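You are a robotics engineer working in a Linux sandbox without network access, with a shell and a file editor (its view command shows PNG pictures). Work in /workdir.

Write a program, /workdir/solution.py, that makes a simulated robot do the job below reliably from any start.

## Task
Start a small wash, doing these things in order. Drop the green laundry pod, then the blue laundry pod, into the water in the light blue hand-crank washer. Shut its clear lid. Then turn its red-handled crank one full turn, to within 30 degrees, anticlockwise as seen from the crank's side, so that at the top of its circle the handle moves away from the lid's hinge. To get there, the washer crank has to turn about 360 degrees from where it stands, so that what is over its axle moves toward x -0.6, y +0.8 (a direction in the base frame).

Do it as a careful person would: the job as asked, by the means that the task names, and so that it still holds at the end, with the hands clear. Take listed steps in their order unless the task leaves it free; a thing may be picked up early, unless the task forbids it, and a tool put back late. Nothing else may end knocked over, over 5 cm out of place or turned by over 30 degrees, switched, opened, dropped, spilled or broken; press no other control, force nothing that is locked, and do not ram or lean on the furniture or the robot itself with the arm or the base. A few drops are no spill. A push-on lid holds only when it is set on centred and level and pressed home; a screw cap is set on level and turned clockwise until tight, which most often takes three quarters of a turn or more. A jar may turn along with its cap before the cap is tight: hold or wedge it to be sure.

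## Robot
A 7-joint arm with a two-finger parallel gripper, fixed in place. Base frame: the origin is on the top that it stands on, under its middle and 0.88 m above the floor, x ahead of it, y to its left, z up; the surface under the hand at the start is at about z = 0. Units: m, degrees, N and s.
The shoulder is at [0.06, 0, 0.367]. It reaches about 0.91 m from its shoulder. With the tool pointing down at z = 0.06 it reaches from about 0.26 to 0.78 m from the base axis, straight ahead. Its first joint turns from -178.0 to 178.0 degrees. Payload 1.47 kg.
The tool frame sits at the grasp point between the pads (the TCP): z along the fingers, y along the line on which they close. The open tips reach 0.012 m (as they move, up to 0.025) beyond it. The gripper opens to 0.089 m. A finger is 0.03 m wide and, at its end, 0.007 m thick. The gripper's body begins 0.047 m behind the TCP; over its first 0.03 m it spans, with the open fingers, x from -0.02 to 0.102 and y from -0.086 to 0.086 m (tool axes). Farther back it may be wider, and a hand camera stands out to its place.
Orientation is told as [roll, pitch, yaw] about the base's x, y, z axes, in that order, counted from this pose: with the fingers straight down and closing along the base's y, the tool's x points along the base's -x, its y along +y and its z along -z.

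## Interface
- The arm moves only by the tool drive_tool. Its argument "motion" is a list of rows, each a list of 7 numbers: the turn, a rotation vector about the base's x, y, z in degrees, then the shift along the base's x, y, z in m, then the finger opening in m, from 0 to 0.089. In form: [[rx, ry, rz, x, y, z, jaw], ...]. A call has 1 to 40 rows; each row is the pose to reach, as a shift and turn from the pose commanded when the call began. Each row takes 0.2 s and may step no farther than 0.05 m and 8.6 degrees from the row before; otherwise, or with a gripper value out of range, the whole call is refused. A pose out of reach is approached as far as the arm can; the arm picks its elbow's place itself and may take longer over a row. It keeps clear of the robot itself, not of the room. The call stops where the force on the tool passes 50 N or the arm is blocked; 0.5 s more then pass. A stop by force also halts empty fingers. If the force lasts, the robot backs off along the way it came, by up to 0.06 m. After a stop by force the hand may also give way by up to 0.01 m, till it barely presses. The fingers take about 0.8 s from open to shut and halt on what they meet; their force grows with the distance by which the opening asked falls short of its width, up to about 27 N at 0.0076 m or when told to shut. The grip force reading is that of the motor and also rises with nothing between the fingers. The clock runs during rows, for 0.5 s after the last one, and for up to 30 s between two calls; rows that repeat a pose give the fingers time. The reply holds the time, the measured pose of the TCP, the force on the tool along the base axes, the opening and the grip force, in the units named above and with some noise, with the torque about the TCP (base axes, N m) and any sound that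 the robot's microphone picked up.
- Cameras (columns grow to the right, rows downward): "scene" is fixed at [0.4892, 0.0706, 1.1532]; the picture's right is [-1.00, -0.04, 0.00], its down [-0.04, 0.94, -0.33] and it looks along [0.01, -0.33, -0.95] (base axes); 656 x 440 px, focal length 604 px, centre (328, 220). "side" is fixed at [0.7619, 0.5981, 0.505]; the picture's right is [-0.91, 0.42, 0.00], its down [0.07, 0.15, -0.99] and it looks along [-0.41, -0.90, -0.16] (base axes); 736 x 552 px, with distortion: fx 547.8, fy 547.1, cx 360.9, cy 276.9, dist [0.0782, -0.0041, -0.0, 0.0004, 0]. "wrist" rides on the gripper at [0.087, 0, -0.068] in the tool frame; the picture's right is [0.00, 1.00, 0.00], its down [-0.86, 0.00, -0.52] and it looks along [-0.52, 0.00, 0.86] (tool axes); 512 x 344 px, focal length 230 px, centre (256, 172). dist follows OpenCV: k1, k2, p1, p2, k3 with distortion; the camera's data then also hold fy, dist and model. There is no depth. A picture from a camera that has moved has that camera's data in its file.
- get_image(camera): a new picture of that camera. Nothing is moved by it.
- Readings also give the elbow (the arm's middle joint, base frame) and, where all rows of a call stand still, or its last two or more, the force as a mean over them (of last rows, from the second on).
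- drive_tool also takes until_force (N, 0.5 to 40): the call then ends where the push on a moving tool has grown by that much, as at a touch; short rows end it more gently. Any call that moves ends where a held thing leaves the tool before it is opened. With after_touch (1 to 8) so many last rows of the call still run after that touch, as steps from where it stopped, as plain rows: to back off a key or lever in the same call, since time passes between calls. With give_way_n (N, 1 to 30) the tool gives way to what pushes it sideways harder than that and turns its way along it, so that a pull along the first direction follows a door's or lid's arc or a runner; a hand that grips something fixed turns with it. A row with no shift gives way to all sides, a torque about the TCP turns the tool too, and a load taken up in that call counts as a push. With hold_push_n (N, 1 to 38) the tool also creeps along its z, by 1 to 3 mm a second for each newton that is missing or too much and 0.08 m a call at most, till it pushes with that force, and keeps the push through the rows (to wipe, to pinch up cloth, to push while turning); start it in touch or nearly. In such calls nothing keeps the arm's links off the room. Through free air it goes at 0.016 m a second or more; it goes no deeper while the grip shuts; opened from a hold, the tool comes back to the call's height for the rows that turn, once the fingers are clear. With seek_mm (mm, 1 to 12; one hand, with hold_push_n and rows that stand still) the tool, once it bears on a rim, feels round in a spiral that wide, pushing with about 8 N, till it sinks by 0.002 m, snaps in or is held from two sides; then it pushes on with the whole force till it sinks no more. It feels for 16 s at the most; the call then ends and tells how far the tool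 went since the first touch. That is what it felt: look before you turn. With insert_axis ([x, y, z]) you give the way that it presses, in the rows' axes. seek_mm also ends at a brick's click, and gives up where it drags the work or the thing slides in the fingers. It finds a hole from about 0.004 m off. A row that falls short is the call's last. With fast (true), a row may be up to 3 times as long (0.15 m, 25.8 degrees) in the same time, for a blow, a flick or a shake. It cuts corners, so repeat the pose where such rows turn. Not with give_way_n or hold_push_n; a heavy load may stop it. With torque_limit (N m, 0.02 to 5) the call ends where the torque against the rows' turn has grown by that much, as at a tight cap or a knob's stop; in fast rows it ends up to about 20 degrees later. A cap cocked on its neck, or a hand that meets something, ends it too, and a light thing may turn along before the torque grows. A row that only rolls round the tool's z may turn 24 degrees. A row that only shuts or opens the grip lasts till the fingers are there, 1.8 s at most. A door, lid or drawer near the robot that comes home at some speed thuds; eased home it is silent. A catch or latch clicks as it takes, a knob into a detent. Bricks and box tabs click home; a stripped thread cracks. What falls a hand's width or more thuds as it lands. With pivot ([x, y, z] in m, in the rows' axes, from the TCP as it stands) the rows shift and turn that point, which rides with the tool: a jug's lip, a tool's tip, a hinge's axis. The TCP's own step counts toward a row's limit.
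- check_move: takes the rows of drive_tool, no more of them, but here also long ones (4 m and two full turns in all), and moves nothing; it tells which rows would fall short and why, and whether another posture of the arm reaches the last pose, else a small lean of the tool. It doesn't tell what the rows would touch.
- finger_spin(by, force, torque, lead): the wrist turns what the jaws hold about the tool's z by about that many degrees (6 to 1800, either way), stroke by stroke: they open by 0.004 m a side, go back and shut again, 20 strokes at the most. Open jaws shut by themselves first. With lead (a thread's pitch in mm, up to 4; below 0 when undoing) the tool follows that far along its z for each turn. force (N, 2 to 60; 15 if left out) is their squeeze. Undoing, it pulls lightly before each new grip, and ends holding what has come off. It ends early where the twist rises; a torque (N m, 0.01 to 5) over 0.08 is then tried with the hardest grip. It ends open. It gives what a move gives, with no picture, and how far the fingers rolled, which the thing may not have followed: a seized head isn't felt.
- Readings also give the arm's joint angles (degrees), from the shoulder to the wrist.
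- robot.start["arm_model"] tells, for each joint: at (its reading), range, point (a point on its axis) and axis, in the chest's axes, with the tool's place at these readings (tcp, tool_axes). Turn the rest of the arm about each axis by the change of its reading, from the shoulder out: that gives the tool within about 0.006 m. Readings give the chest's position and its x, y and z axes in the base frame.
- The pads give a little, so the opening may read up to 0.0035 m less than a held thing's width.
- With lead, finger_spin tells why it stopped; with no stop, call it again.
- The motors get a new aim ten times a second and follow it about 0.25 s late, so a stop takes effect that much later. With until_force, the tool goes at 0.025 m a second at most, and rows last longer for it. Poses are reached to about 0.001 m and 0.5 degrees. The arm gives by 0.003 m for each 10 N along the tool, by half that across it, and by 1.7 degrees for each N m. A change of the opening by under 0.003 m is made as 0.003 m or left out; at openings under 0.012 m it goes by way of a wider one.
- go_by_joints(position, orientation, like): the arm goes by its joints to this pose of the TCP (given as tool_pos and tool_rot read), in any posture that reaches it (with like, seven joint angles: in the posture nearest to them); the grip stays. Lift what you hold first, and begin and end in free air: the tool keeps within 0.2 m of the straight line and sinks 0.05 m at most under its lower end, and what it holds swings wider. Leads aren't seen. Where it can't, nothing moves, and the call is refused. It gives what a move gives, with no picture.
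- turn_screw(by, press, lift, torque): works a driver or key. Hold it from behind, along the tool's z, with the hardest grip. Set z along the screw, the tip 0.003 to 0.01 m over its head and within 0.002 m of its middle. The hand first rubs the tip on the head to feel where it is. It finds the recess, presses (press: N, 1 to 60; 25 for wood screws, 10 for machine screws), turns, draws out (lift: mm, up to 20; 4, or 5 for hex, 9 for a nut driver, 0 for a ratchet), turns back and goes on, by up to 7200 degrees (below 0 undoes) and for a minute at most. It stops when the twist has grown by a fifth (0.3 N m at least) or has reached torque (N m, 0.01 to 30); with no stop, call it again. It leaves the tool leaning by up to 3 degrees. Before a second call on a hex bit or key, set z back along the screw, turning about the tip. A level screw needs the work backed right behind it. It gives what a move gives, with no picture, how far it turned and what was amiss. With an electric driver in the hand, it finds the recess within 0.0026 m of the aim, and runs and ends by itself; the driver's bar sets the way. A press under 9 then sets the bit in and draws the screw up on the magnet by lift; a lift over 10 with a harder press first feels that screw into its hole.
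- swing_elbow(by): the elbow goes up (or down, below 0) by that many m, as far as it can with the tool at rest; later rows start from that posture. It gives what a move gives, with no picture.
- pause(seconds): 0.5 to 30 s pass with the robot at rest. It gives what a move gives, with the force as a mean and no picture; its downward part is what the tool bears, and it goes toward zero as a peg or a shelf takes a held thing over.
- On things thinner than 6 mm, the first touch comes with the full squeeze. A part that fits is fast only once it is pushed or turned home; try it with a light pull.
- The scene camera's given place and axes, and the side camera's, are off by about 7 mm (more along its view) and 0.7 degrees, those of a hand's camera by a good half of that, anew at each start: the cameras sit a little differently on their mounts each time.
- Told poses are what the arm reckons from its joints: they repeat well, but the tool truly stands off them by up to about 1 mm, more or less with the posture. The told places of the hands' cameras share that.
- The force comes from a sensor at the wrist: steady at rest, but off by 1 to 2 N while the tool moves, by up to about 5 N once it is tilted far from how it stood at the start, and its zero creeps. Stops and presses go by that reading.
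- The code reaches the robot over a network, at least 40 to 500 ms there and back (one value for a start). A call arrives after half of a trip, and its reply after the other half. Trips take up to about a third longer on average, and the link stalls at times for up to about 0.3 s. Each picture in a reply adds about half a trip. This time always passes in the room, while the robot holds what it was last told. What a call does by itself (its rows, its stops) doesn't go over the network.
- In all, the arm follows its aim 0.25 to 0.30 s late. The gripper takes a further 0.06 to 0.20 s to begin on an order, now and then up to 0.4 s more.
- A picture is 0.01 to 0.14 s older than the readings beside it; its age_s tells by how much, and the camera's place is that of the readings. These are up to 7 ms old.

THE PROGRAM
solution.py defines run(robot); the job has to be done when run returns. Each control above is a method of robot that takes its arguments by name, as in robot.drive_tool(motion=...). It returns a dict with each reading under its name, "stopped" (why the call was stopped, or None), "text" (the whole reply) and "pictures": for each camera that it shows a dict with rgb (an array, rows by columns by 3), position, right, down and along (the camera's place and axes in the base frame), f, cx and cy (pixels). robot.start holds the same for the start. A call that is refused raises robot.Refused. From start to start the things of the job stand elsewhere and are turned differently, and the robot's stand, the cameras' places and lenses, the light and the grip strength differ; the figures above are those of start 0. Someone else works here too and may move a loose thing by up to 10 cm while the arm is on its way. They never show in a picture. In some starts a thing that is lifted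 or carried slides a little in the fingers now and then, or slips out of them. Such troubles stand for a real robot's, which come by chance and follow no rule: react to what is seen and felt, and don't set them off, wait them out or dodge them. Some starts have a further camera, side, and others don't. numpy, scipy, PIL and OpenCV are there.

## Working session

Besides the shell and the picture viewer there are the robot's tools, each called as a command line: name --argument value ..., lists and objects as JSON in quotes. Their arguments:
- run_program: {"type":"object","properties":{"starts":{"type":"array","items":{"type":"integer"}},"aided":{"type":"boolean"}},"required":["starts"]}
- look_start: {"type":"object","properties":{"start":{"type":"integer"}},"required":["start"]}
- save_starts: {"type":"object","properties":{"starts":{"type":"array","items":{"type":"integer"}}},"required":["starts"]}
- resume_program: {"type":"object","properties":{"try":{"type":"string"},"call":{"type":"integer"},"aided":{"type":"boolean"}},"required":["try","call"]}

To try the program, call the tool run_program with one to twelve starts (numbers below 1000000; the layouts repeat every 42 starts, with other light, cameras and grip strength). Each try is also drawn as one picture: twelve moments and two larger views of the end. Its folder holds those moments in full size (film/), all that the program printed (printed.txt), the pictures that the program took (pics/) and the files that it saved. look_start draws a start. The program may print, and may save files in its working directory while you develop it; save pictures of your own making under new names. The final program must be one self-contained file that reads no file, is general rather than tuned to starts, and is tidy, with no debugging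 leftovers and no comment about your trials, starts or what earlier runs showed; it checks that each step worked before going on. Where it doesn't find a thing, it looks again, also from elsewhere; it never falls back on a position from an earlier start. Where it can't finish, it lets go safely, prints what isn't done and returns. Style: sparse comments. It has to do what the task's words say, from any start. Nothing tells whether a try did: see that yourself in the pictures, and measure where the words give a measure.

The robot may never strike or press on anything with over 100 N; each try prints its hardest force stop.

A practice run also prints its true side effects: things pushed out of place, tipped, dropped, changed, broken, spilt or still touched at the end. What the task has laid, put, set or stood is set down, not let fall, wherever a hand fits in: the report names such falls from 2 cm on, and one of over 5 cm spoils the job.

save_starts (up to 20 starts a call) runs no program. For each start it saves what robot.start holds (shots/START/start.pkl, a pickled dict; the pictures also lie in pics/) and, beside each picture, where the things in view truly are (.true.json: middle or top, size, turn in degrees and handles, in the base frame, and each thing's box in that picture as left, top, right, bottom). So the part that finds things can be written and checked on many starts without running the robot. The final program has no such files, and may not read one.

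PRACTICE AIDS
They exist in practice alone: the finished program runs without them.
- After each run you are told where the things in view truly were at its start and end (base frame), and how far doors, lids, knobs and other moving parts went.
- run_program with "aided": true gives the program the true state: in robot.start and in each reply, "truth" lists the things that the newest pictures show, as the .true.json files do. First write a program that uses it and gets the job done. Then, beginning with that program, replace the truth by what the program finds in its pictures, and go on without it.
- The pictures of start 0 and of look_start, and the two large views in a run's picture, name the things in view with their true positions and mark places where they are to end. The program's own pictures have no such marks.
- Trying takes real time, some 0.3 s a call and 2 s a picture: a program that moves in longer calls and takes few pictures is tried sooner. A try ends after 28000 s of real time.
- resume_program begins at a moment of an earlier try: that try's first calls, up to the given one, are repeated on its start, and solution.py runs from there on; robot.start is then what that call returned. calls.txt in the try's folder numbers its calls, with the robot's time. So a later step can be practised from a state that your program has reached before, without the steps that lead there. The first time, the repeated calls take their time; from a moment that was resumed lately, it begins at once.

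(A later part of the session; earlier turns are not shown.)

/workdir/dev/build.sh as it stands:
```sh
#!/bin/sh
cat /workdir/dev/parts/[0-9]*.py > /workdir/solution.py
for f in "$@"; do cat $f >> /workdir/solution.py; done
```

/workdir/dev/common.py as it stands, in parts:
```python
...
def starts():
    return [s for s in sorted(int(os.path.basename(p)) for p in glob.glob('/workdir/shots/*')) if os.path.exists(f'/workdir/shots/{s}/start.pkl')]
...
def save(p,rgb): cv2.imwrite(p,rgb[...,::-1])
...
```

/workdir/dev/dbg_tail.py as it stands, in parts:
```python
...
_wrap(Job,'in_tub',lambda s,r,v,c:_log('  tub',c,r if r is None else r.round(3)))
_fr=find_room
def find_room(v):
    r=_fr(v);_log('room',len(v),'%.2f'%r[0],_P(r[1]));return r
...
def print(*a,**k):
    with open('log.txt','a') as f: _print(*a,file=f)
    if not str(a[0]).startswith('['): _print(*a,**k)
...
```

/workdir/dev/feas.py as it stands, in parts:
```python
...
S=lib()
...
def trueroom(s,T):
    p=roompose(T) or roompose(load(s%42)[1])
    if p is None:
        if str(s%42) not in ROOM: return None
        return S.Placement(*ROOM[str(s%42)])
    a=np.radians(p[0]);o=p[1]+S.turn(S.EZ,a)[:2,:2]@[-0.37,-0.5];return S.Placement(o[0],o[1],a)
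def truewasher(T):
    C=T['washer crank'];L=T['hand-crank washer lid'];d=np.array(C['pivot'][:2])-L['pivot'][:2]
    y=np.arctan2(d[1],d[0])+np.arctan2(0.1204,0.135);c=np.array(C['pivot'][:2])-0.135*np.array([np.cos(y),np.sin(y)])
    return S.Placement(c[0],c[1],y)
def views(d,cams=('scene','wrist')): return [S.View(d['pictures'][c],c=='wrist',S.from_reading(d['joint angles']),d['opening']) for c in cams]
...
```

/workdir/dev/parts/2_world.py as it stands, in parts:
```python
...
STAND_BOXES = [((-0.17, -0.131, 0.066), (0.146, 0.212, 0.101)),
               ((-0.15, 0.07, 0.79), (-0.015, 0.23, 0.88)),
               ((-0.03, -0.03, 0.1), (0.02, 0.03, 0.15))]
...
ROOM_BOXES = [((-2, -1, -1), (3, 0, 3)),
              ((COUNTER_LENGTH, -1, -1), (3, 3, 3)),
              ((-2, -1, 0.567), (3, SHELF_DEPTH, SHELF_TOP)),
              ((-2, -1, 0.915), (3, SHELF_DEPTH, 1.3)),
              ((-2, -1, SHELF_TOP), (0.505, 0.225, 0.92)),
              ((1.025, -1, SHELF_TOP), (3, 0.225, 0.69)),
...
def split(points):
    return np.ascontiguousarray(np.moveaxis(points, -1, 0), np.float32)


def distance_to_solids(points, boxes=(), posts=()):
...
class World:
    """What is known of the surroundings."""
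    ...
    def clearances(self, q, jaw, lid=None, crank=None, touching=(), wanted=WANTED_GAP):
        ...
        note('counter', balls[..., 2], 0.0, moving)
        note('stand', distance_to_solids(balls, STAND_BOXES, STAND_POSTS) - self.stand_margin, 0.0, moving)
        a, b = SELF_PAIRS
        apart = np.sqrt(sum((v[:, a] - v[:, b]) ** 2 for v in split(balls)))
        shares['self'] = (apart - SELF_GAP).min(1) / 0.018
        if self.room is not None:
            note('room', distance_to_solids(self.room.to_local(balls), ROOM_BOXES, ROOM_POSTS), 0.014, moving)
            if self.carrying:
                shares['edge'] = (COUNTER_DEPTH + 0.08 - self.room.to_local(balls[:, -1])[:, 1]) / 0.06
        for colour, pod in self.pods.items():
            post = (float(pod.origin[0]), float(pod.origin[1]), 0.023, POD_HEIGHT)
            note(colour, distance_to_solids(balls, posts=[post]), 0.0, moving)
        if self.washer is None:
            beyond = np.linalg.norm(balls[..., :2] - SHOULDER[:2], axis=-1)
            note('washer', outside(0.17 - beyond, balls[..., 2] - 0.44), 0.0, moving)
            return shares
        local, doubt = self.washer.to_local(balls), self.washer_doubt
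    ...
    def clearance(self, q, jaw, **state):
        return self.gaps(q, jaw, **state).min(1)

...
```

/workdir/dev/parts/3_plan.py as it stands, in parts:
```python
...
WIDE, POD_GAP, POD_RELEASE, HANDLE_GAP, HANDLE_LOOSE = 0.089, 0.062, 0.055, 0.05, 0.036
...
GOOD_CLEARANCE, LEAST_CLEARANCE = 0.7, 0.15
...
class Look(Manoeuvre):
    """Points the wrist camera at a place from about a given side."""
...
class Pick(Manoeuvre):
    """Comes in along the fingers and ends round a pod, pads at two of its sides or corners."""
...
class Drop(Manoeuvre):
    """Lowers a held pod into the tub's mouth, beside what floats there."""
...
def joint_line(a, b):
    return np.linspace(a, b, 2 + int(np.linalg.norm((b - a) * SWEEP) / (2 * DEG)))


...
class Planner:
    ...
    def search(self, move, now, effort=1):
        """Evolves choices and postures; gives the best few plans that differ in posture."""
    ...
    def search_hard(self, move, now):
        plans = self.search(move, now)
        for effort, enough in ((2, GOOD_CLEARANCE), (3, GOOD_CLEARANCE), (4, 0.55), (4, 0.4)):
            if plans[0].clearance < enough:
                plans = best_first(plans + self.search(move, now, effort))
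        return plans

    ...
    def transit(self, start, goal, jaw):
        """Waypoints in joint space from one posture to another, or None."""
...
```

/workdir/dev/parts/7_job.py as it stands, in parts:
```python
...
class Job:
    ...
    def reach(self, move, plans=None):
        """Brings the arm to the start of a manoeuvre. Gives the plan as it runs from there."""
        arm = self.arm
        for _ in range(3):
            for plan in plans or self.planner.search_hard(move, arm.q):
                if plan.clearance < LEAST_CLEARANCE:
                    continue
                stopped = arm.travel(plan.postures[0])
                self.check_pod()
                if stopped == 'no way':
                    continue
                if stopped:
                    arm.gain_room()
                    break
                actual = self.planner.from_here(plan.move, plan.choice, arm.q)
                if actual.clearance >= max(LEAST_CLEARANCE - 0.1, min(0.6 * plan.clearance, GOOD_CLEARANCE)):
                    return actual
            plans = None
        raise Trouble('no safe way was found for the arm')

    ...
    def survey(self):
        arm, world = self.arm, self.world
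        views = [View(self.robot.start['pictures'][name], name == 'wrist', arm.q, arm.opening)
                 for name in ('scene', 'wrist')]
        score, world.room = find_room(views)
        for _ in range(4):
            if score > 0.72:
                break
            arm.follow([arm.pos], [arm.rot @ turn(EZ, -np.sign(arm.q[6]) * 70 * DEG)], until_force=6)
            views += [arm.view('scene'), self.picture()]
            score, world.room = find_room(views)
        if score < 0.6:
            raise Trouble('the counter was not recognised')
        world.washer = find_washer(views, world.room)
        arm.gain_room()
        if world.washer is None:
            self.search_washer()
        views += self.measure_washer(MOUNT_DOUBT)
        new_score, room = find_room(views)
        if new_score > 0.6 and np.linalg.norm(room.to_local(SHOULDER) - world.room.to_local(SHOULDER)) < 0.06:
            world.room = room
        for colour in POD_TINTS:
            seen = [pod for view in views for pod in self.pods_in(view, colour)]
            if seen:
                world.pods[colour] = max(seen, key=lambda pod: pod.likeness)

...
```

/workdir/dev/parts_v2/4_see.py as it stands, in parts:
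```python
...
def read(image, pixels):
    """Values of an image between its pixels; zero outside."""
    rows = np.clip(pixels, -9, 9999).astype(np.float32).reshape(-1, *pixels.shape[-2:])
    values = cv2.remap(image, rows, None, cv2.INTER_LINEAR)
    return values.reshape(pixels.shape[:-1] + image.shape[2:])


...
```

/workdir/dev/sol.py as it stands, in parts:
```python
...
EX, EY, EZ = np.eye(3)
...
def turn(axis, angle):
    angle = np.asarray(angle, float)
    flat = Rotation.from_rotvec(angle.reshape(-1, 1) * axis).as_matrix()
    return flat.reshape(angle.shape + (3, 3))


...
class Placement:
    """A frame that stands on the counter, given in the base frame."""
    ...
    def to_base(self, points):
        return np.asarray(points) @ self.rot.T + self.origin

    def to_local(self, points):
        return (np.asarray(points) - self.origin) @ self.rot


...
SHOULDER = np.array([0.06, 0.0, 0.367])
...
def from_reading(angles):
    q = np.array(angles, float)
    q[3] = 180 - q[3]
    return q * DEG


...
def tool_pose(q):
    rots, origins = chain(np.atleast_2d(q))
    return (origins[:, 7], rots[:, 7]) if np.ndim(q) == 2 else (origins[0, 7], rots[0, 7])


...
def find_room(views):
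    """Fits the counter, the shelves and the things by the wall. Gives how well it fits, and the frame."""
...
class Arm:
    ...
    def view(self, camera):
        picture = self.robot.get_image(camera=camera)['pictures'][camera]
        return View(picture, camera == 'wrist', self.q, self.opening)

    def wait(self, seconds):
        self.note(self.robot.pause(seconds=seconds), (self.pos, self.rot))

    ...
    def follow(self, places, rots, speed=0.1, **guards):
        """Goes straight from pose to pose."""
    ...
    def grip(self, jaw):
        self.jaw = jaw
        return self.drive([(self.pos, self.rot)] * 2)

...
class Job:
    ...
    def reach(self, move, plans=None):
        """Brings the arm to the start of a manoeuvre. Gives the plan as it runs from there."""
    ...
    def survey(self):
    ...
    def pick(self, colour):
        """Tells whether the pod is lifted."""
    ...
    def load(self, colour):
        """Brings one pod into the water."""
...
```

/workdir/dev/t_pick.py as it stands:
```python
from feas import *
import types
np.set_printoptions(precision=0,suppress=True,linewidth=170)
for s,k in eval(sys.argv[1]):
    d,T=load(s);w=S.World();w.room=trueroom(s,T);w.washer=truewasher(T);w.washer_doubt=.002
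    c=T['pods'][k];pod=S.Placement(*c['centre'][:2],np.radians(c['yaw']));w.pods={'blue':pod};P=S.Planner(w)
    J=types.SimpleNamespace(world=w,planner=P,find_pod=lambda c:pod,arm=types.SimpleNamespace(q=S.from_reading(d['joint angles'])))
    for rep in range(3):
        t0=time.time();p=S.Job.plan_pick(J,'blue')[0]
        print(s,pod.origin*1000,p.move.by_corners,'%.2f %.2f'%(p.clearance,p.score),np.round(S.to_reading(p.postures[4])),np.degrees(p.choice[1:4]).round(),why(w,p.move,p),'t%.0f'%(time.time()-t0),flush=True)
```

```bash
cd /workdir/dev; (OMP_NUM_THREADS=1 timeout 560 python3 t_pick.py "[(21,1),(19,1),(19,0)]" > /tmp/a.txt 2>&1 &  sleep 3; OMP_NUM_THREADS=1 timeout 560 python3 t_pick.py "[(36,0),(37,0),(21,0)]" > /tmp/b.txt 2>&1; wait); cat /tmp/a.txt /tmp/b.txt
```

```text
21 [195.  66.   0.] False 0.82 -0.02 [103.  38. -50. 160.  51.  42. -44.] [ -5.   1. -31.] {'stand': 0.82, 'room': 0.82, 'handle': 0.82} t3
21 [195.  66.   0.] False 0.78 -0.29 [104.  40. -52. 158.  52.  45. -49.] [ -3.  -1. -32.] {'stand': 0.78, 'room': 0.79, 'handle': 0.79} t1
21 [195.  66.   0.] False 0.85 -0.03 [105.  38. -52. 160.  53.  43. -44.] [ -7.   1. -30.] {'stand': 0.85, 'room': 0.85, 'handle': 0.92} t1
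19 [  57. -149.    0.] False 0.46 -0.76 [ -82.   13.   -7.  172.  -21.   14. -147.] [  8. -10.  16.] {'stand': 0.46, 'self': 0.46, 'room': 0.46} t31
19 [  57. -149.    0.] False 0.44 -0.81 [ -87.   13.   -3.  172.  -24.   15. -146.] [  9. -10.  18.] {'stand': 0.44, 'self': 0.44, 'room': 0.44} t41
19 [  57. -149.    0.] False 0.45 -0.79 [ -82.   13.   -7.  172.  -22.   14. -147.] [  8. -10.  16.] {'stand': 0.49, 'self': 0.47, 'room': 0.45} t45
19 [184.  10.   0.] False 1.35 0.91 [ -4.  21.  15. 163. -32.  35.  15.] [  0.   2. -35.] {} t1
19 [184.  10.   0.] False 1.46 0.90 [-15.  21.  20. 164. -33.  34.  11.] [ -1.  -2. -34.] {} t1
19 [184.  10.   0.] False 1.56 0.94 [ 49.  24. -28. 163.  19.  34. -27.] [ -3.  -4. -35.] {} t1
36 [ -25. -145.    0.] False 0.33 -1.10 [-122.   13.   -0.  172.   -8.    9.  153.] [-18.   7.  13.] {'stand': 0.33, 'room': 0.33} t54
36 [ -25. -145.    0.] False 0.33 -1.09 [-123.   13.    0.  172.   -9.    9.  154.] [-18.   7.  13.] {'stand': 0.33, 'room': 0.33} t67
36 [ -25. -145.    0.] False 0.33 -1.09 [-123.   13.    0.  172.   -9.    9.  154.] [-18.   7.  13.] {'stand': 0.33, 'room': 0.33} t73
37 [  39. -154.    0.] False 0.92 -0.23 [  7.  57. -62. 162.  77.  57. 127.] [13. -6. 23.] {'self': 0.92, 'room': 0.92} t4
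37 [  39. -154.    0.] False 0.89 -0.27 [ -1.  46. -58. 163.  68.  46. 136.] [10. -8. 24.] {'self': 0.92, 'room': 0.89} t1
37 [  39. -154.    0.] False 0.89 -0.32 [ 13.  63. -63. 162.  79.  61. -52.] [ 15.   8. -23.] {'stand': 0.93, 'room': 0.89} t4
21 [ -23. -164.    0.] False 1.31 0.71 [-105.   23.    5.  155.  -39.   40.    3.] [-14.   1. -37.] {} t1
21 [ -23. -164.    0.] False 1.30 0.73 [-101.   23.    1.  155.  -33.   39.   -6.] [-14.  -3. -37.] {} t1
21 [ -23. -164.    0.] False 1.23 0.69 [-93.  23.  -5. 155. -30.  37.  -7.] [-13.  -2. -38.] {} t1
```

```bash
cd /workdir; awk -F'[][]' '{t=$2+0} t<=240' runs/047_start483/log.txt | cut -c1-150 | grep -v "pods .*\[\]"
```

```text
[   0   2] room 2 0.98 (0.5030 -0.5720 90.0)
[   8   3]    go None [129,-5,-41,84,0,109,-26] dev 9 room 1.81
[  15   3] reach LookAtWasher 1.30 [103,-19,-10,125,-28,80,85] 
[  15   3]   fit 1 (0.1922 0.4069 304.4) c 0.3 [72 18  0] [1. 1. 0.] True 
[  27   4] reach LookAtWasher 1.38 [116,-15,-18,127,-31,81,-157] 
[  27   4]   fit 1 (0.1952 0.4062 304.7) c 1.5 [69 18 12] [0.97 1.   1.  ] True 
[  27   5]   fit 2 (0.1926 0.4053 304.6) c 1.1 [141  36  12] [0.99 1.   1.  ] True [ 1.2 -0.2 -1.9 -0.1  0.1  0.1]
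[  27   7] room 4 0.80 (0.5000 -0.5760 90.0)
[  27   8]   pods blue [('(0.1968 0.0728 -41.0)', 0.84, False)]
[  27   8]   pods blue [('(0.1946 0.0617 -40.0)', 0.57, True)]
[  27   8]   pods blue [('(0.1927 0.0669 -43.0)', 0.74, True)]
[  43   9] reach Look 1.33 [41,-40,-42,169,34,42,-80] 
[  53  10]    go None [106,1,-12,126,-5,56,33] dev 12 self 2.23
[  57  10] reach Look 1.48 [114,15,-26,115,-33,49,56] 
[  60  11]    go None [116,6,-23,118,-11,62,-11] dev 9 self 2.23
[  64  11]    go None [119,-3,-20,121,11,76,-79] dev 13 self 2.23
[  66  11]    go None [112,-1,-27,124,14,75,-138] dev 14 room 1.98
[  68  11]    go None [112,-1,-27,124,14,75,-138] dev 14 room 2.00
[  68  11] reach Look 1.54 [98,0,-13,124,14,75,-138] 
[  72  11] reach Look 1.72 [97,3,-9,122,18,49,-74] 
[  78  12] reach Look 1.36 [82,-19,-1,149,-22,77,-156] 
[  81  13]    go None [87,-11,-2,134,-22,85,-135] dev 6 room 1.89
[  83  13]    go None [92,-3,-2,119,-21,94,-113] dev 11 self 2.23
[  88  13] reach Look 1.42 [94,30,-11,93,-18,41,-18] 
[  92  13] reach Look 1.61 [90,30,10,88,-15,46,14] 
[ 105  17]    go None [41,-57,10,62,9,12,-54] dev 37 self 2.23
[ 123  18] reach Look 1.36 [-62,-27,-6,157,23,70,-130] 
[ 126  18] reach Look 1.41 [-69,-22,-6,148,22,58,-105] 
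[ 126  19]   pods green [('(-0.0227 -0.1618 -46.0)', 0.38, False)]
[ 135  19]    go None [-73,-4,-17,161,-22,45,153] dev 7 self 2.23
[ 137  19]    go None [-73,-4,-17,161,-22,45,153] dev 7 self 2.23
[ 137  19] reach Look 1.72 [-66,-4,-25,161,-22,45,153] 
[ 137  19]   pods green [('(-0.0220 -0.1630 40.0)', 1.0, True)]
[ 140  20] reach Pick 1.32 [-67,16,-24,148,-11,55,156] 
[ 141  20]   pods green [('(-0.0216 -0.1640 41.0)', 1.0, True)]
[ 145  20]   pods green [('(-0.0226 -0.1644 39.0)', 1.0, True)]
[ 150  20]   grip 0.0313 12.9 F [0.1, 0.6, 0.5] crank 1
[ 166  22] reach Drop 1.33 [42,-28,34,146,14,42,146] 
[ 166  23]   fit 1 (0.1923 0.4042 304.7) c 1.1 [47  0  0] [0.9 0.  0. ] False 
[ 178  23]   tub green [0.    0.004 0.105]
Done: drop in the green pod
[ 186  23] reach Look 1.43 [42,-11,39,162,-11,55,121] 
[ 186  23]   pods blue [('(0.1941 0.0671 -38.0)', 1.0, True)]
[ 195  26]    go None [106,-1,-18,148,12,78,31] dev 19 room 2.02
[ 236  37]    go None [38,71,77,118,-60,79,106] dev 4 room 0.47
Done: drop in the blue pod
Done: shut the lid
Done: turn the crank
```

```bash
cd /workdir; awk '$2>=185&&$2<=232' runs/047_start483/calls.txt | tr '\n' ';'; cat > solution.py <<'E'
def run(robot):
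    print(robot.start['joint angles'],robot.start['tool_pos'],robot.start['tool_rot'])
E
```

```text
95 185.1 s go_by_joints;96 186.2 s go_by_joints;97 186.6 s get_image;98 190.5 s go_by_joints;99 191.9 s go_by_joints;100 193.7 s go_by_joints;101 195.4 s go_by_joints;102 197.3 s go_by_joints;103 199.1 s go_by_joints;104 200.8 s go_by_joints;105 201.9 s go_by_joints;106 203.5 s go_by_joints;107 204.7 s go_by_joints;108 218.4 s go_by_joints;109 221.0 s go_by_joints;110 222.4 s go_by_joints;111 224.4 s go_by_joints;112 226.2 s go_by_joints;113 227.8 s go_by_joints;114 229.5 s go_by_joints;115 230.9 s go_by_joints;
```

resume_program --try "047_start483" --call 107

```text
start 483: the program ran to its end; ended at 205 s after 0 calls; force stops 0; side effects: none; picture: runs/049_start483/film.png
truly, at the start (base frame, m): laundry pod middle [-0.023, -0.164, 0.009], turned 41.0 degrees; hand-crank washer middle [0.202, 0.408, 0.109], turned -55.0 degrees; laundry pod middle [0.195, 0.066, 0.009], turned 139.0 degrees; hand-crank washer lid middle [0.267, 0.456, 0.333], turned to 74.7 degrees (shut 0.0, open 100.0); washer crank middle [0.286, 0.271, 0.201], turned to -0.0 degrees (shut 0.0, open 360.0); dryer sheet box middle [0.305, 0.522, 0.635], turned -89.0 degrees; colour sheet box middle [0.37, 0.522, 0.635], turned -88.0 degrees
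truly, at the end (base frame, m): laundry pod middle [0.198, 0.415, 0.102], turned 143.0 degrees; hand-crank washer middle [0.202, 0.408, 0.109], turned -55.0 degrees; laundry pod middle [0.195, 0.066, 0.009], turned 139.0 degrees; hand-crank washer lid middle [0.267, 0.456, 0.333], turned to 74.6 degrees (shut 0.0, open 100.0); washer crank middle [0.286, 0.271, 0.201], turned to 0.2 degrees (shut 0.0, open 360.0); detergent dispenser middle [0.359, 0.01, 0.097], turned -90.0 degrees; detergent dispenser pump middle [0.342, 0.01, 0.22], slid to -0.0 (shut 0.0, open 0.014); laundry jug middle [0.299, -0.21, 0.073], turned 110.0 degrees; top centre laundry drawer middle [0.106, 0.322, -0.15], slid to 0.0 (shut 0.0, open 0.42); right laundry drawer middle [0.106, -0.244, -0.15], slid to 0.0 (shut 0.0, open 0.42)
truly, parts that move: hand-crank washer lid turns from 0 (shut) to 100 (open) degrees: 74.7 at the start, 74.6 to 74.7 on the way, 74.6 at the end; washer crank turns from 0 (shut) to 360 (open) degrees: -0 at the start, -0 to 0.2 on the way, 0.2 at the end; detergent dispenser pump slides from 0 (shut) to 14 (open) mm: -0 at the start, -0 to -0 on the way, -0 at the end; top centre laundry drawer slides from 0 (shut) to 420 (open) mm: 0 at the start, 0 to 0 on the way, 0 at the end; spin dryer power switch turns from 0 (shut) to 12 (open) degrees: -0 at the start, -0 to -0 on the way, -0 at the end; spin dryer lid turns from 0 (shut) to 100 (open) degrees: -0 at the start, -0 to -0 on the way, -0 at the end; spin dryer drum turns from 0 (shut) to 360 (open) degrees: -0 at the start, -0 to -0 on the way, -0 at the end; right laundry drawer slides from 0 (shut) to 420 (open) mm: 0 at the start, 0 to 0 on the way, 0 at the end
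[127.6, 31.3, -86.7, 160.0, 35.2, 57.6, -36.7] [0.2168, 0.083, 0.1117] [-1.9, -29.5, -139.5]
```

```bash
cd /workdir/dev; python3 - <<'E'
p='parts/7_job.py';s=open(p).read()
s=s.replace("""        for _ in range(3):
            for plan in plans or self.planner.search_hard(move, arm.q):
                if plan.clearance < LEAST_CLEARANCE:
                    continue
""","""        for share in (0.85, 0.7, 0.4, 0.0):
            plans = plans or self.planner.search_hard(move, arm.q)
            for plan in plans:
                if plan.clearance < max(LEAST_CLEARANCE, share * min(plans[0].clearance, 0.8)):
                    continue
""")
open(p,'w').write(s)
E
./build.sh dbg_tail.py; sed -n 75,190p parts/4_see.py; grep -h "room [0-9]* 0" ../runs/047_start540/log.txt; for f in ../runs/*/log.txt; do grep -h "room [0-9]* [01]\.[0-9]* (" $f | awk '{for(i=1;i<=NF;i++) if($i=="room") printf "%s ",$(i+2)}'; echo; done | grep -E "0\.[0-6]|0\.7[0-3]"
```

```text
# ---------------------------------------------------------------- finding the workplace

# Hue, its spread, least saturation, and the box in the workplace's frame that shows that colour.
LANDMARKS = [(14, 7, 0.6, (1.405, 0.39, 0.0), (1.545, 0.455, 0.055)),
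             (335, 14, 0.25, (1.032, 0.17, 0.59), (1.152, 0.22, 0.68)),
             (335, 14, 0.25, (0.14, 0.07, 0.0), (0.2, 0.13, 0.19)),
             (52, 10, 0.45, (0.42, 0.09, 0.59), (0.5, 0.22, 0.8))]
COUNTER_COVERS = [((1.39, 0.14, 0), (1.61, 0.36, 0.25)), ((0.548, 0.11, 0), (0.612, 0.173, 0.15))]
SHELF_LEVELS = (0.567, SHELF_TOP, 0.93)
SHIFTS = np.arange(-2.0, 2.0, 0.004)


def votes(low, high, weights):
    """For each of the SHIFTS, the weight of the intervals that hold it."""
    held = high > low
    first, last = (np.bincount(np.searchsorted(SHIFTS, end[held]), weights[held], len(SHIFTS) + 1)
                   for end in (low, high))
    return cv2.GaussianBlur(np.cumsum(first - last)[None, :-1].astype(float), (0, 0), 1.5)[0]


def shifts_that_hit(eyes, rays, low, high):
    """The shifts of a box along x at which each ray meets it."""
    ends = (np.array([low, high])[:, None, 1:] - eyes[:, 1:]) / (rays[:, 1:] + 1e-9)
    enter, leave = np.maximum(ends.min(0).max(1), 0), ends.max(0).min(1)
    x = eyes[:, 0] + rays[:, 0] * np.array([enter, leave])
    return x.min(0) - high[0], np.where(leave > enter, x.max(0) - low[0], -9)


def counter_likeness(view):
    """The counter is a little greener than walls, floor and shelves, in warm light and in cool."""
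    red, green, blue = cv2.split(np.log(cv2.GaussianBlur(view.rgb, (0, 0), 1.2)))
    plain = (green > np.log(0.13)) & (view.saturation < 0.3) & (view.open > 0)
    return green - red + 0.6 * (green - blue), plain


def room_clues(view):
    """Rays of a picture, how much each speaks for the counter, and the landmarks' colours on it."""
    pixels = np.stack(np.meshgrid(*(np.arange(2, size, 4) for size in view.hue.shape[::-1])), -1).reshape(-1, 2)
    pixels = pixels[view.rays(pixels)[:, 2] < -0.25]
    at = pixels[:, 1], pixels[:, 0]
    greenness, plain = (image[at] for image in counter_likeness(view))
    plain &= ~view.burnt[at]
    levels = (250 * ramp(greenness[plain], -0.11, 0.14)).astype(np.uint8)
    divide = min(cv2.threshold(levels, 0, 1, cv2.THRESH_OTSU)[0] / 1000 - 0.11, 0.06)
    weight = plain * np.clip((greenness - divide) / 0.04, -0.7, 1)
    tints = np.stack([view.tint(*mark[:3])[at] for mark in LANDMARKS], 1)
    return np.tile(view.eye, (len(pixels), 1)), view.rays(pixels), weight * view.trust, tints * view.trust


def fit_counter_edges(views, yaw, wall):
    """Sharpens the wall's direction and distance on the edges of the counter and of the shelf over it."""
    yaws, walls = np.meshgrid(yaw + np.arange(-9, 9, 0.25) * DEG, wall + np.arange(-0.09, 0.09, 0.003))
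    score = np.zeros(yaws.shape)
    for view in views:
        greenness, plain = counter_likeness(view)
        image = np.dstack([np.clip(greenness, -0.15, 0.2), plain]).astype(np.float32)
        x = view.cast(view.centre, 0.0) @ turn(EZ, yaw)[:, 0] + np.arange(-0.8, 0.8, 0.025)
        eye = turn(EZ, yaws)[..., 1] @ view.eye
        back = walls
        for z in SHELF_LEVELS:
            if z < view.eye[2] - 0.02:
                back = np.maximum(back, eye + (walls + SHELF_DEPTH - 0.003 - eye) * view.eye[2] / (view.eye[2] - z))
        for y, inward in ((walls + COUNTER_DEPTH, -0.012), (back, 0.016)):
            inner, outer = (view.sample(image, stack(x, y[..., None] + side, 0) @ turn(EZ, -yaws))
                            for side in (inward, -inward))
            step = np.clip(inner[..., 0] - outer[..., 0], -0.06, 0.06) * (inner[..., 1] * outer[..., 1] > 0.9)
            score += view.trust * step.sum(-1)
    best = np.argmax(cv2.GaussianBlur(score, (0, 0), 1.5))
    return yaws.flat[best], walls.flat[best]


def find_room(views):
    """Fits the counter, the shelves and the things by the wall. Gives how well it fits, and the frame."""
    eyes, rays, weight, tints = (np.concatenate(column) for column in zip(*map(room_clues, views)))
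    counter, *shelves = (np.where(eyes[:, 2:] > z, eyes + rays * (z - eyes[:, 2:]) / rays[:, 2:], np.nan)
                         for z in (0.0, *SHELF_LEVELS))
    depths = [SHELF_DEPTH - 0.003 - slack * np.sign(weight) for slack in (0.015, 0.015, 0.03)]

    def in_sight(yaw):
        """For each ray, the places of the wall between which it would show the counter."""
        outward = turn(EZ, yaw)[:, 1]
        hidden = np.fmin.reduce([counter @ outward] + [hit @ outward - depth for hit, depth in zip(shelves, depths)])
        return counter @ outward - COUNTER_DEPTH, hidden

    def best_shift(score, span):
        best = np.argmax(np.where((SHIFTS < 0) & (SHIFTS > -span), score, -np.inf))
        return score[best], SHIFTS[best]

    def along(yaw, wall):
        rot = turn(EZ, yaw)
        front, hidden = in_sight(yaw)
        on_counter = (front < wall) & (wall < hidden)
        local = eyes @ rot - wall * EY, rays @ rot
        x = counter @ rot[:, 0]
        score = votes(x - COUNTER_LENGTH, x, weight * on_counter)
        for box in COUNTER_COVERS:
            score -= 0.5 * votes(*shifts_that_hit(*local, *box), weight * on_counter)
        for tint, (*_, low, high) in zip(tints.T, LANDMARKS):
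            shown = ~on_counter if low[2] > 0 else on_counter
            score += votes(*shifts_that_hit(*local, low, high), 5 * tint * shown - 2 * np.maximum(weight, 0))
        score, shift = best_shift(score, COUNTER_LENGTH)
        return score / max(weight[weight > 0].sum(), 1), Placement(*rot[:2, :2] @ [shift, wall], yaw)

    strips = sorted(((*best_shift(votes(*in_sight(yaw), weight), COUNTER_DEPTH), yaw)
                     for yaw in np.arange(0, 360, 2) * DEG), reverse=True)
    tried = []
    for _, wall, yaw in strips:
        if len(tried) < 5 and all(abs(wrap(yaw - other)) > 9 * DEG for other, _ in tried):
            tried.append((yaw, wall))
    return max((along(*fit_counter_edges(views, *strip)) for strip in tried), key=lambda fit: fit[0])
[   0   2] room 2 0.62 (-0.3865 -0.4940 -0.8)
[   5   5] room 4 0.50 (-0.3723 -0.4968 -0.5)
[  13  10] room 6 0.71 (-0.3702 -0.5014 -0.2)
[  23  17] room 8 0.64 (-0.3702 -0.5014 -0.2)
[  33  25] room 10 0.74 (-0.3702 -0.5014 -0.2)
[  63  37] room 12 0.71 (-0.3720 -0.5040 0.0)
0.43 0.73 0.65 
0.91 0.59 
0.79 0.67 
0.89 0.70 
0.89 0.72 
0.86 0.69 
0.93 0.69 
0.84 0.71 
0.85 0.69 
0.99 0.71 
0.62 0.50 0.71 0.64 0.74 0.71 
```

```bash
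cd /workdir; ls runs/047_start540/pics | head -24 | tr '\n' ' '; python3 - <<'E'
from PIL import Image
import glob
fs=sorted(glob.glob('/workdir/runs/047_start540/pics/*.png'))
fs=[f for f in fs if 'side' not in f][:6]
W=Image.new('RGB',(3*492,2*330))
for i,f in enumerate(fs): W.paste(Image.open(f).convert('RGB').resize((492,330)),(492*(i//2),330*(i%2)))
W.save('/tmp/m.png');print(fs)
E
```

```text
000_scene.json 000_scene.png 000_side.json 000_side.png 000_wrist.json 000_wrist.png 003_scene.json 003_scene.png 004_wrist.json 004_wrist.png 007_scene.json 007_scene.png 008_wrist.json 008_wrist.png 011_scene.json 011_scene.png 012_wrist.json 012_wrist.png 015_scene.json 015_scene.png 016_wrist.json 016_wrist.png 024_wrist.json 024_wrist.png ['/workdir/runs/047_start540/pics/000_scene.png', '/workdir/runs/047_start540/pics/000_wrist.png', '/workdir/runs/047_start540/pics/003_scene.png', '/workdir/runs/047_start540/pics/004_wrist.png', '/workdir/runs/047_start540/pics/007_scene.png', '/workdir/runs/047_start540/pics/008_wrist.png']
```

View /tmp/m.png

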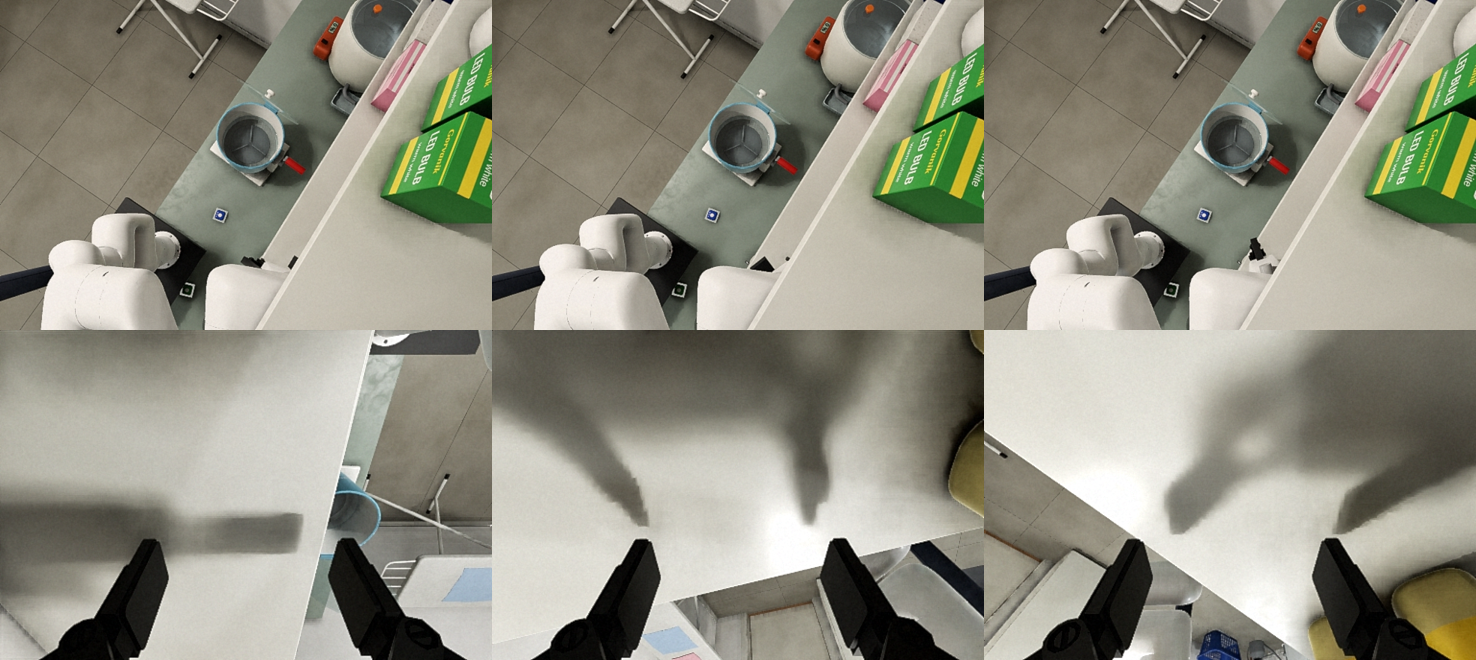

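save_starts --starts '[540,900,901,902,903,904,905,906,907,908,909,911,912,913,914,915,916,917,918,919]'

```text
shots/540: start.pkl, pics/000_scene.true.json, pics/000_wrist.true.json, pics/000_side.true.json
shots/900: start.pkl, pics/000_scene.true.json, pics/000_wrist.true.json, pics/000_side.true.json
shots/901: start.pkl, pics/000_scene.true.json, pics/000_wrist.true.json, pics/000_side.true.json
shots/902: start.pkl, pics/000_scene.true.json, pics/000_wrist.true.json, pics/000_side.true.json
shots/903: start.pkl, pics/000_scene.true.json, pics/000_wrist.true.json, pics/000_side.true.json
shots/904: start.pkl, pics/000_scene.true.json, pics/000_wrist.true.json, pics/000_side.true.json
shots/905: start.pkl, pics/000_scene.true.json, pics/000_wrist.true.json, pics/000_side.true.json
shots/906: start.pkl, pics/000_scene.true.json, pics/000_wrist.true.json, pics/000_side.true.json
shots/907: start.pkl, pics/000_scene.true.json, pics/000_wrist.true.json, pics/000_side.true.json
shots/908: start.pkl, pics/000_scene.true.json, pics/000_wrist.true.json, pics/000_side.true.json
shots/909: start.pkl, pics/000_scene.true.json, pics/000_wrist.true.json, pics/000_side.true.json
shots/911: start.pkl, pics/000_scene.true.json, pics/000_wrist.true.json, pics/000_side.true.json
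shots/912: start.pkl, pics/000_scene.true.json, pics/000_wrist.true.json, pics/000_side.true.json
shots/913: start.pkl, pics/000_scene.true.json, pics/000_wrist.true.json, pics/000_side.true.json
shots/914: start.pkl, pics/000_scene.true.json, pics/000_wrist.true.json, pics/000_side.true.json
shots/915: start.pkl, pics/000_scene.true.json, pics/000_wrist.true.json, pics/000_side.true.json
shots/916: start.pkl, pics/000_scene.true.json, pics/000_wrist.true.json, pics/000_side.true.json
shots/917: start.pkl, pics/000_scene.true.json, pics/000_wrist.true.json, pics/000_side.true.json
shots/918: start.pkl, pics/000_scene.true.json, pics/000_wrist.true.json, pics/000_side.true.json
shots/919: start.pkl, pics/000_scene.true.json, pics/000_wrist.true.json, pics/000_side.true.json
```

```bash
cd /workdir/dev; cat t_room.py; grep -n "def starts" -A3 common.py
```

```text
from feas import *
E=[]
for s in (list(map(int,sys.argv[1:])) or starts()):
    d,T=load(s);t0=time.time()
    V=views(d)
    q,R=S.find_room(V);Rt=trueroom(s,T)
    e=np.array([(Rt.to_local(R.to_base(x))-x)[:2]*1000 for x in np.array([[.5,.26,0],[1.2,.26,0]])]);E.append(e)
    print(s,np.round(e).astype(int).ravel()[[0,1,3]],'%.2f'%q,end='; ')
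E=np.array(E);print('\n',E.mean(0).round(),E.std(0).round(),np.abs(E).max(0).round())
2:def starts():
3-    return [s for s in sorted(int(os.path.basename(p)) for p in glob.glob('/workdir/shots/*')) if os.path.exists(f'/workdir/shots/{s}/start.pkl')]
4-def load(s):
5-    d=pickle.load(open(f'/workdir/shots/{s}/start.pkl','rb'))
```

save_starts --starts '[920,921,922,924,925,926,927,928,929,931,933,934,935,936,937,938,939,940,941,960]'

```text
shots/920: start.pkl, pics/000_scene.true.json, pics/000_wrist.true.json, pics/000_side.true.json
shots/921: start.pkl, pics/000_scene.true.json, pics/000_wrist.true.json, pics/000_side.true.json
shots/922: start.pkl, pics/000_scene.true.json, pics/000_wrist.true.json, pics/000_side.true.json
shots/924: start.pkl, pics/000_scene.true.json, pics/000_wrist.true.json, pics/000_side.true.json
shots/925: start.pkl, pics/000_scene.true.json, pics/000_wrist.true.json, pics/000_side.true.json
shots/926: start.pkl, pics/000_scene.true.json, pics/000_wrist.true.json, pics/000_side.true.json
shots/927: start.pkl, pics/000_scene.true.json, pics/000_wrist.true.json, pics/000_side.true.json
shots/928: start.pkl, pics/000_scene.true.json, pics/000_wrist.true.json, pics/000_side.true.json
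shots/929: start.pkl, pics/000_scene.true.json, pics/000_wrist.true.json, pics/000_side.true.json
shots/931: start.pkl, pics/000_scene.true.json, pics/000_wrist.true.json, pics/000_side.true.json
shots/933: start.pkl, pics/000_scene.true.json, pics/000_wrist.true.json, pics/000_side.true.json
shots/934: start.pkl, pics/000_scene.true.json, pics/000_wrist.true.json, pics/000_side.true.json
shots/935: start.pkl, pics/000_scene.true.json, pics/000_wrist.true.json, pics/000_side.true.json
shots/936: start.pkl, pics/000_scene.true.json, pics/000_wrist.true.json, pics/000_side.true.json
shots/937: start.pkl, pics/000_scene.true.json, pics/000_wrist.true.json, pics/000_side.true.json
shots/938: start.pkl, pics/000_scene.true.json, pics/000_wrist.true.json, pics/000_side.true.json
shots/939: start.pkl, pics/000_scene.true.json, pics/000_wrist.true.json, pics/000_side.true.json
shots/940: start.pkl, pics/000_scene.true.json, pics/000_wrist.true.json, pics/000_side.true.json
shots/941: start.pkl, pics/000_scene.true.json, pics/000_wrist.true.json, pics/000_side.true.json
shots/960: start.pkl, pics/000_scene.true.json, pics/000_wrist.true.json, pics/000_side.true.json
```

```bash
cd /workdir/dev; cat > t_room2.py <<'E'
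from feas import *
out={}
for s in starts()[int(sys.argv[1])::2]:
    d,T=load(s);Rt=trueroom(s,T);row=[]
    for cams in (('scene','wrist'),('scene',),('scene','side'),('scene','side','wrist')):
        if any(c not in d['pictures'] for c in cams): row.append((np.nan,np.nan));continue
        q,R=S.find_room(views(d,cams))
        e=np.array([(Rt.to_local(R.to_base(x))-x)[:2]*1000 for x in np.array([[.5,.26,0],[1.2,.26,0]])])
        row.append((q,np.abs(e).max()))
    out[s]=row
pickle.dump(out,open(f'/tmp/room{sys.argv[1]}.pkl','wb'))
E
(OMP_NUM_THREADS=1 python3 t_room2.py 0 & sleep 3; OMP_NUM_THREADS=1 python3 t_room2.py 1; wait); python3 - <<'E'
import pickle,numpy as np
D={**pickle.load(open('/tmp/room0.pkl','rb')),**pickle.load(open('/tmp/room1.pkl','rb'))}
A=np.array(list(D.values()));print(len(D),'mean score',np.nanmean(A[...,0],0).round(2),'median err',np.nanmedian(A[...,1],0).round(),'p95',np.nanpercentile(A[...,1],95,0).round())
for s,r in sorted(D.items()):
    r=np.array(r)
    if r[0,0]<.8 or r[0,1]>25 or r[1,1]>40 or r[1,0]<.7: print(s,' | '.join('%.2f %4.0f'%tuple(x) for x in r))
E
```

```text
118 mean score [0.97 1.09 0.97 0.94] median err [ 9. 13. 14.  9.] p95 [20. 33. 31. 20.]
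7 0.87   12 | 0.75  928 | 0.76  920 | 0.86   12
25 0.93   29 | 1.50   21 | 1.21   21 | 0.98   32
31 0.86   12 | 0.86   51 | 0.86    7 | 0.86   10
67 0.99   33 | 1.29    7 | 1.19   12 | 1.00    3
74 0.95   19 | 0.96   54 | 0.88   37 | 0.90   18
540 0.62   13 | 0.96   12 | 0.90   11 | 0.73   11
915 0.98    5 | 1.10   46 | 1.04   18 | 0.98    5
918 0.84   16 | 0.68  912 | 0.79    9 | 0.87    9
```

```bash
cd /workdir/dev; cat > t_roomlog.py <<'E'
from feas import *
import re
E=[]
for f in sorted(glob.glob('/workdir/runs/*/log.txt')):
    s=int(re.search(r'start(\d+)',f).group(1));L=re.findall(r'room (\d+) ([\d.]+) \((\S+) (\S+) (\S+)\)',open(f).read())
    if len(L)<2: continue
    Rt=trueroom(s%42,load(s%42)[1]);es=[]
    for l in (L[0],L[-1]):
        R=S.Placement(float(l[2]),float(l[3]),float(l[4])*S.DEG)
        P=R.to_local([[0,0,0],[0,0,0]]);P[:,1]=.245;P[1,0]+=.5
        es.append((Rt.to_local(R.to_base(P))-P)[:,:2].ravel()[[0,1,3]]*1000)
    E.append(np.r_[es[0],es[1]])
    if np.abs(E[-1]).max()>17: print(s,E[-1].round(),L[0][1],L[-1][1])
E=np.array(E);print(len(E),E.mean(0).round(1),E.std(0).round(1))
E
OMP_NUM_THREADS=1 python3 t_roomlog.py
```

```text
127 [-21.   1.   2. -12.  -3.   1.] 0.98 0.76
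128 [18.  1.  1. -6. -1. -1.] 0.93 0.85
139 [-1002.   106.   370.    -0.     4.     5.] 0.43 0.65
178 [19.  2.  3. 10.  5.  5.] 0.87 0.76
187 [21. 15. 14.  2.  7.  7.] 0.90 0.75
188 [ -4. -21.  -9.  -7.   1.  -0.] 1.00 0.75
190 [ 19. -11. -10.  -2.  -1.  -1.] 0.93 0.75
233 [ -0. -25.  -7.   0.  -7.  -3.] 1.03 1.02
239 [-24.  -3.   1. -10.   0.   0.] 0.95 0.91
241 [-18.  -1.  -1. -10.   1.   1.] 0.87 0.75
271 [-19.   3.   2. -13.  11.   5.] 1.03 0.88
288 [  3. -18.  -9.   1.   2.   1.] 0.86 0.69
67 [-16.8   1.4   6.7  -3.4   2.3   2.1] [121.6  15.3  45.    5.2   5.3   3.7]
```

```bash
cd /workdir/dev; python3 - <<'E'
p='parts/4_see.py';s=open(p).read()
s=s.replace("def find_room(views):","def fit_room(views):")
s=s.rstrip('\n')+'''


def find_room(views):
    """Falls back on the fixed camera, as a hand close over a shelf shows little of the counter."""
    score, room = fit_room(views)
    if score < ROOM_SURE:
        fixed_score, fixed_room = fit_room([view for view in views if not view.on_hand])
        if fixed_score - 0.15 > score:
            return fixed_score - 0.15, fixed_room
    return score, room


'''
s=s.replace("SHIFTS = np.arange(-2.0, 2.0, 0.004)\n","SHIFTS = np.arange(-2.0, 2.0, 0.004)\nROOM_SURE, ROOM_LIKELY = 0.72, 0.6\n")
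open(p,'w').write(s)
p='parts/7_job.py';s=open(p).read()
s=s.replace("if score > 0.72:","if score > ROOM_SURE:").replace("if score < 0.6:","if score < ROOM_LIKELY:")
s=s.replace("""        new_score, room = find_room(views)
        if new_score > 0.6 and np.linalg.norm(room.to_local(SHOULDER) - world.room.to_local(SHOULDER)) < 0.06:""","""        score, room = fit_room(views)
        if score > 0.5 and np.linalg.norm(room.to_local(SHOULDER) - world.room.to_local(SHOULDER)) < 0.06:""")
open(p,'w').write(s)
s=open('dbg_tail.py').read().replace("_fr=find_room\ndef find_room(v):","_fr=fit_room\ndef fit_room(v):");open('dbg_tail.py','w').write(s)
E
./build.sh dbg_tail.py; python3 - <<'E'
import re,glob,numpy as np
for f in sorted(glob.glob('/workdir/runs/*/log.txt')):
    last={};W=None;slip=False
    for l in open(f):
        if 'slipped' in l: last={}
        m=re.search(r"\[ *(\d+) .*pods (\w+) \[\('\((\S+) (\S+) (\S+)\)', ([\d.]+)",l)
        if m and float(m.group(6))>.7:
            p=np.array([float(m.group(3)),float(m.group(4))]);c=m.group(2)
            if c in last and np.linalg.norm(p-last[c])>.025: print(f.split('/')[3],m.group(1),c,last[c],p)
            last[c]=p
        m=re.search(r"\[ *(\d+) .*fit 2 \((\S+) (\S+) .*True",l)
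        if m:
            p=np.array([float(m.group(2)),float(m.group(3))])
            if W is not None and np.linalg.norm(p-W)>.012: print(f.split('/')[3],m.group(1),'washer',W,p)
            W=p
E
```

```text
013_start129 42 green [0.2811 0.0304] [0.2209 0.0438]
013_start133 46 green [ 0.2786 -0.1112] [ 0.3365 -0.0945]
014_start151 37 green [ 0.1457 -0.321 ] [ 0.1642 -0.3708]
019_start177 86 blue [0.4935 0.0907] [0.5407 0.0495]
019_start202 39 green [0.5403 0.0739] [0.4642 0.0502]
032_start186 12 blue [ 0.1106 -0.2581] [ 0.1248 -0.2334]
032_start186 27 green [ 0.1721 -0.1609] [ 0.1902 -0.1314]
032_start186 98 blue [ 0.1274 -0.2313] [ 0.1148 -0.2897]
032_start187 16 green [0.2078 0.0392] [0.1845 0.017 ]
032_start187 93 blue [ 0.0796 -0.1189] [ 0.0563 -0.1501]
032_start190 46 green [0.3693 0.0496] [0.4266 0.0021]
035_start220 214 washer [0.6382 0.0171] [0.4877 0.0299]
035_start230 22 green [0.3223 0.0033] [ 0.3059 -0.0194]
038_start234 43 green [ 0.2301 -0.2091] [ 0.275  -0.1506]
038_start237 82 blue [ 0.6115 -0.4873] [ 0.5569 -0.4923]
038_start239 38 green [0.2767 0.0785] [0.3514 0.0529]
039_start247 137 blue [ 0.2215 -0.0023] [ 0.1697 -0.076 ]
046_start463 91 blue [ 0.3669 -0.1447] [ 0.449  -0.1283]
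047_start481 16 green [0.196  0.0293] [0.1805 0.0096]
047_start514 333 washer [0.6386 0.0163] [0.5248 0.0408]
047_start556 82 blue [ 0.2418 -0.0722] [ 0.2835 -0.0131]
```

```bash
cd /workdir/dev; cat > t_carry.py <<'E'
from feas import *
tot=[]
for s in [k for k in starts() if k<42][int(sys.argv[1])::2]:
    d,T=load(s);w=S.World();w.room=trueroom(s,T);w.washer=truewasher(T);w.washer_doubt=0.002
    P=S.Planner(w);q=S.from_reading(d['joint angles']);out=[]
    for c in T['pods']:
        pod=S.Placement(*c['centre'][:2],np.radians(c['yaw']));w.pods={'a':pod};w.carrying=False
        p=P.search(S.Pick('a',pod,False),q)[0]
        if p.clearance<.2: continue
        w.pods={};w.carrying=True;dr=P.search_hard(S.Drop(w.washer,[]),p.postures[0])[0]
        t0=time.time();way=P.transit(p.postures[0],dr.postures[0],.028)
        if way is None: out.append('NOWAY');continue
        Q=np.concatenate([S.joint_line(a,b) for a,b in zip(way,way[1:])]);pos=S.tool_pose(Q)[0];L=w.room.to_local(pos)
        flat=pos*[1,1,0]+[0,0,.08];fl=L*[1,1,0]+[0,0,.02]
        edge=L[:,1]>.59;plate=S.distance_to_solids(flat,S.STAND_BOXES[:1])<.0;junk=S.distance_to_solids(fl,S.ROOM_BOXES[10:],S.ROOM_POSTS)<0;sink=L[:,0]<.03
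        w.carrying=False;cl=w.clearance(Q,.028,wanted=S.TRAVEL_GAP)
        tot.append([edge.mean(),plate.mean(),junk.mean(),sink.mean(),len(Q),np.median(cl),time.time()-t0])
        if max(tot[-1][:4])>.1: out.append(f'e{edge.mean():.2f} p{plate.mean():.2f} j{junk.mean():.2f} s{sink.mean():.2f} n{len(Q)}')
        q=dr.postures[0]
    if out: print(s,out,flush=True)
print(np.mean(tot,0).round(3))
E
(OMP_NUM_THREADS=1 python3 t_carry.py 0 >/tmp/a.txt & sleep 3; OMP_NUM_THREADS=1 python3 t_carry.py 1 >/tmp/b.txt; wait); cat /tmp/a.txt /tmp/b.txt
```

```text
2 ['e0.18 p0.00 j0.00 s0.00 n78']
7 ['e0.12 p0.00 j0.00 s0.00 n82', 'e0.50 p0.00 j0.00 s0.00 n66']
20 ['e0.14 p0.00 j0.00 s0.00 n81']
22 ['e0.12 p0.00 j0.00 s0.00 n58']
24 ['e0.24 p0.00 j0.00 s0.00 n62']
29 ['e0.11 p0.00 j0.00 s0.00 n45']
33 ['e0.12 p0.00 j0.00 s0.00 n58']
[4.3000e-02 0.0000e+00 0.0000e+00 0.0000e+00 5.2737e+01 2.0590e+00
 3.8400e-01]
11 ['e0.59 p0.00 j0.00 s0.00 n27']
13 ['e0.12 p0.00 j0.00 s0.00 n33']
19 ['e0.34 p0.00 j0.00 s0.00 n65']
21 ['e0.00 p0.17 j0.00 s0.00 n76']
27 ['e0.42 p0.00 j0.00 s0.00 n72', 'e0.33 p0.00 j0.00 s0.00 n115']
40 ['e0.15 p0.00 j0.00 s0.00 n61', 'e0.11 p0.00 j0.00 s0.00 n90']
[5.9000e-02 6.0000e-03 0.0000e+00 0.0000e+00 5.8974e+01 2.0570e+00
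 5.0800e-01]
```

```bash
cd /workdir/dev; sed -i 's/(COUNTER_DEPTH + 0.08 - self.room/(COUNTER_DEPTH + 0.055 - self.room/' parts/2_world.py; cat > e14.py <<'E'

def run(robot):
    robot.start['pictures']={**robot.get_image(camera='scene')['pictures'],**robot.get_image(camera='wrist')['pictures']}
    job=Job(robot);job.survey();arm,world=job.arm,job.world
    rng=np.random.default_rng(int(robot.start['joint angles'][0]*10)%1000)
    for i in range(10):
        colour=('green','blue')[i%2]
        for k in range(5):
            try:
                if job.pick(colour): break
            except Slip: print('slip')
            except Trouble as t: print(i,colour,'TROUBLE',t);return
        else: print(i,colour,'not picked');return
        print(i,colour,'tries',k+1,'opening',arm.opening)
        try:
            for _ in range(50):
                spot=world.room.to_base([rng.uniform(.55,1.1),rng.uniform(.3,.5),0])
                if .3<np.linalg.norm(spot[:2])<.65 and np.linalg.norm(spot-world.washer.origin)>.2 and all(np.linalg.norm(spot-p.origin)>.08 for p in world.pods.values()): break
            job.reach(Look(world,spot,rng.uniform(.3,.42),arm.jaw))
            arm.follow([arm.pos],[arm.rot@turn(EX,rng.uniform(-.3,.3))])
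        except Slip: print('slip')
        arm.grip(POD_RELEASE);world.carrying=False;arm.wait(1)
        world.pods[colour]=Placement(*arm.pos[:2],0.0);print('   let fall at',arm.pos.round(3))
E
./build.sh dbg_tail.py e14.py
```

```text
(no output)
```

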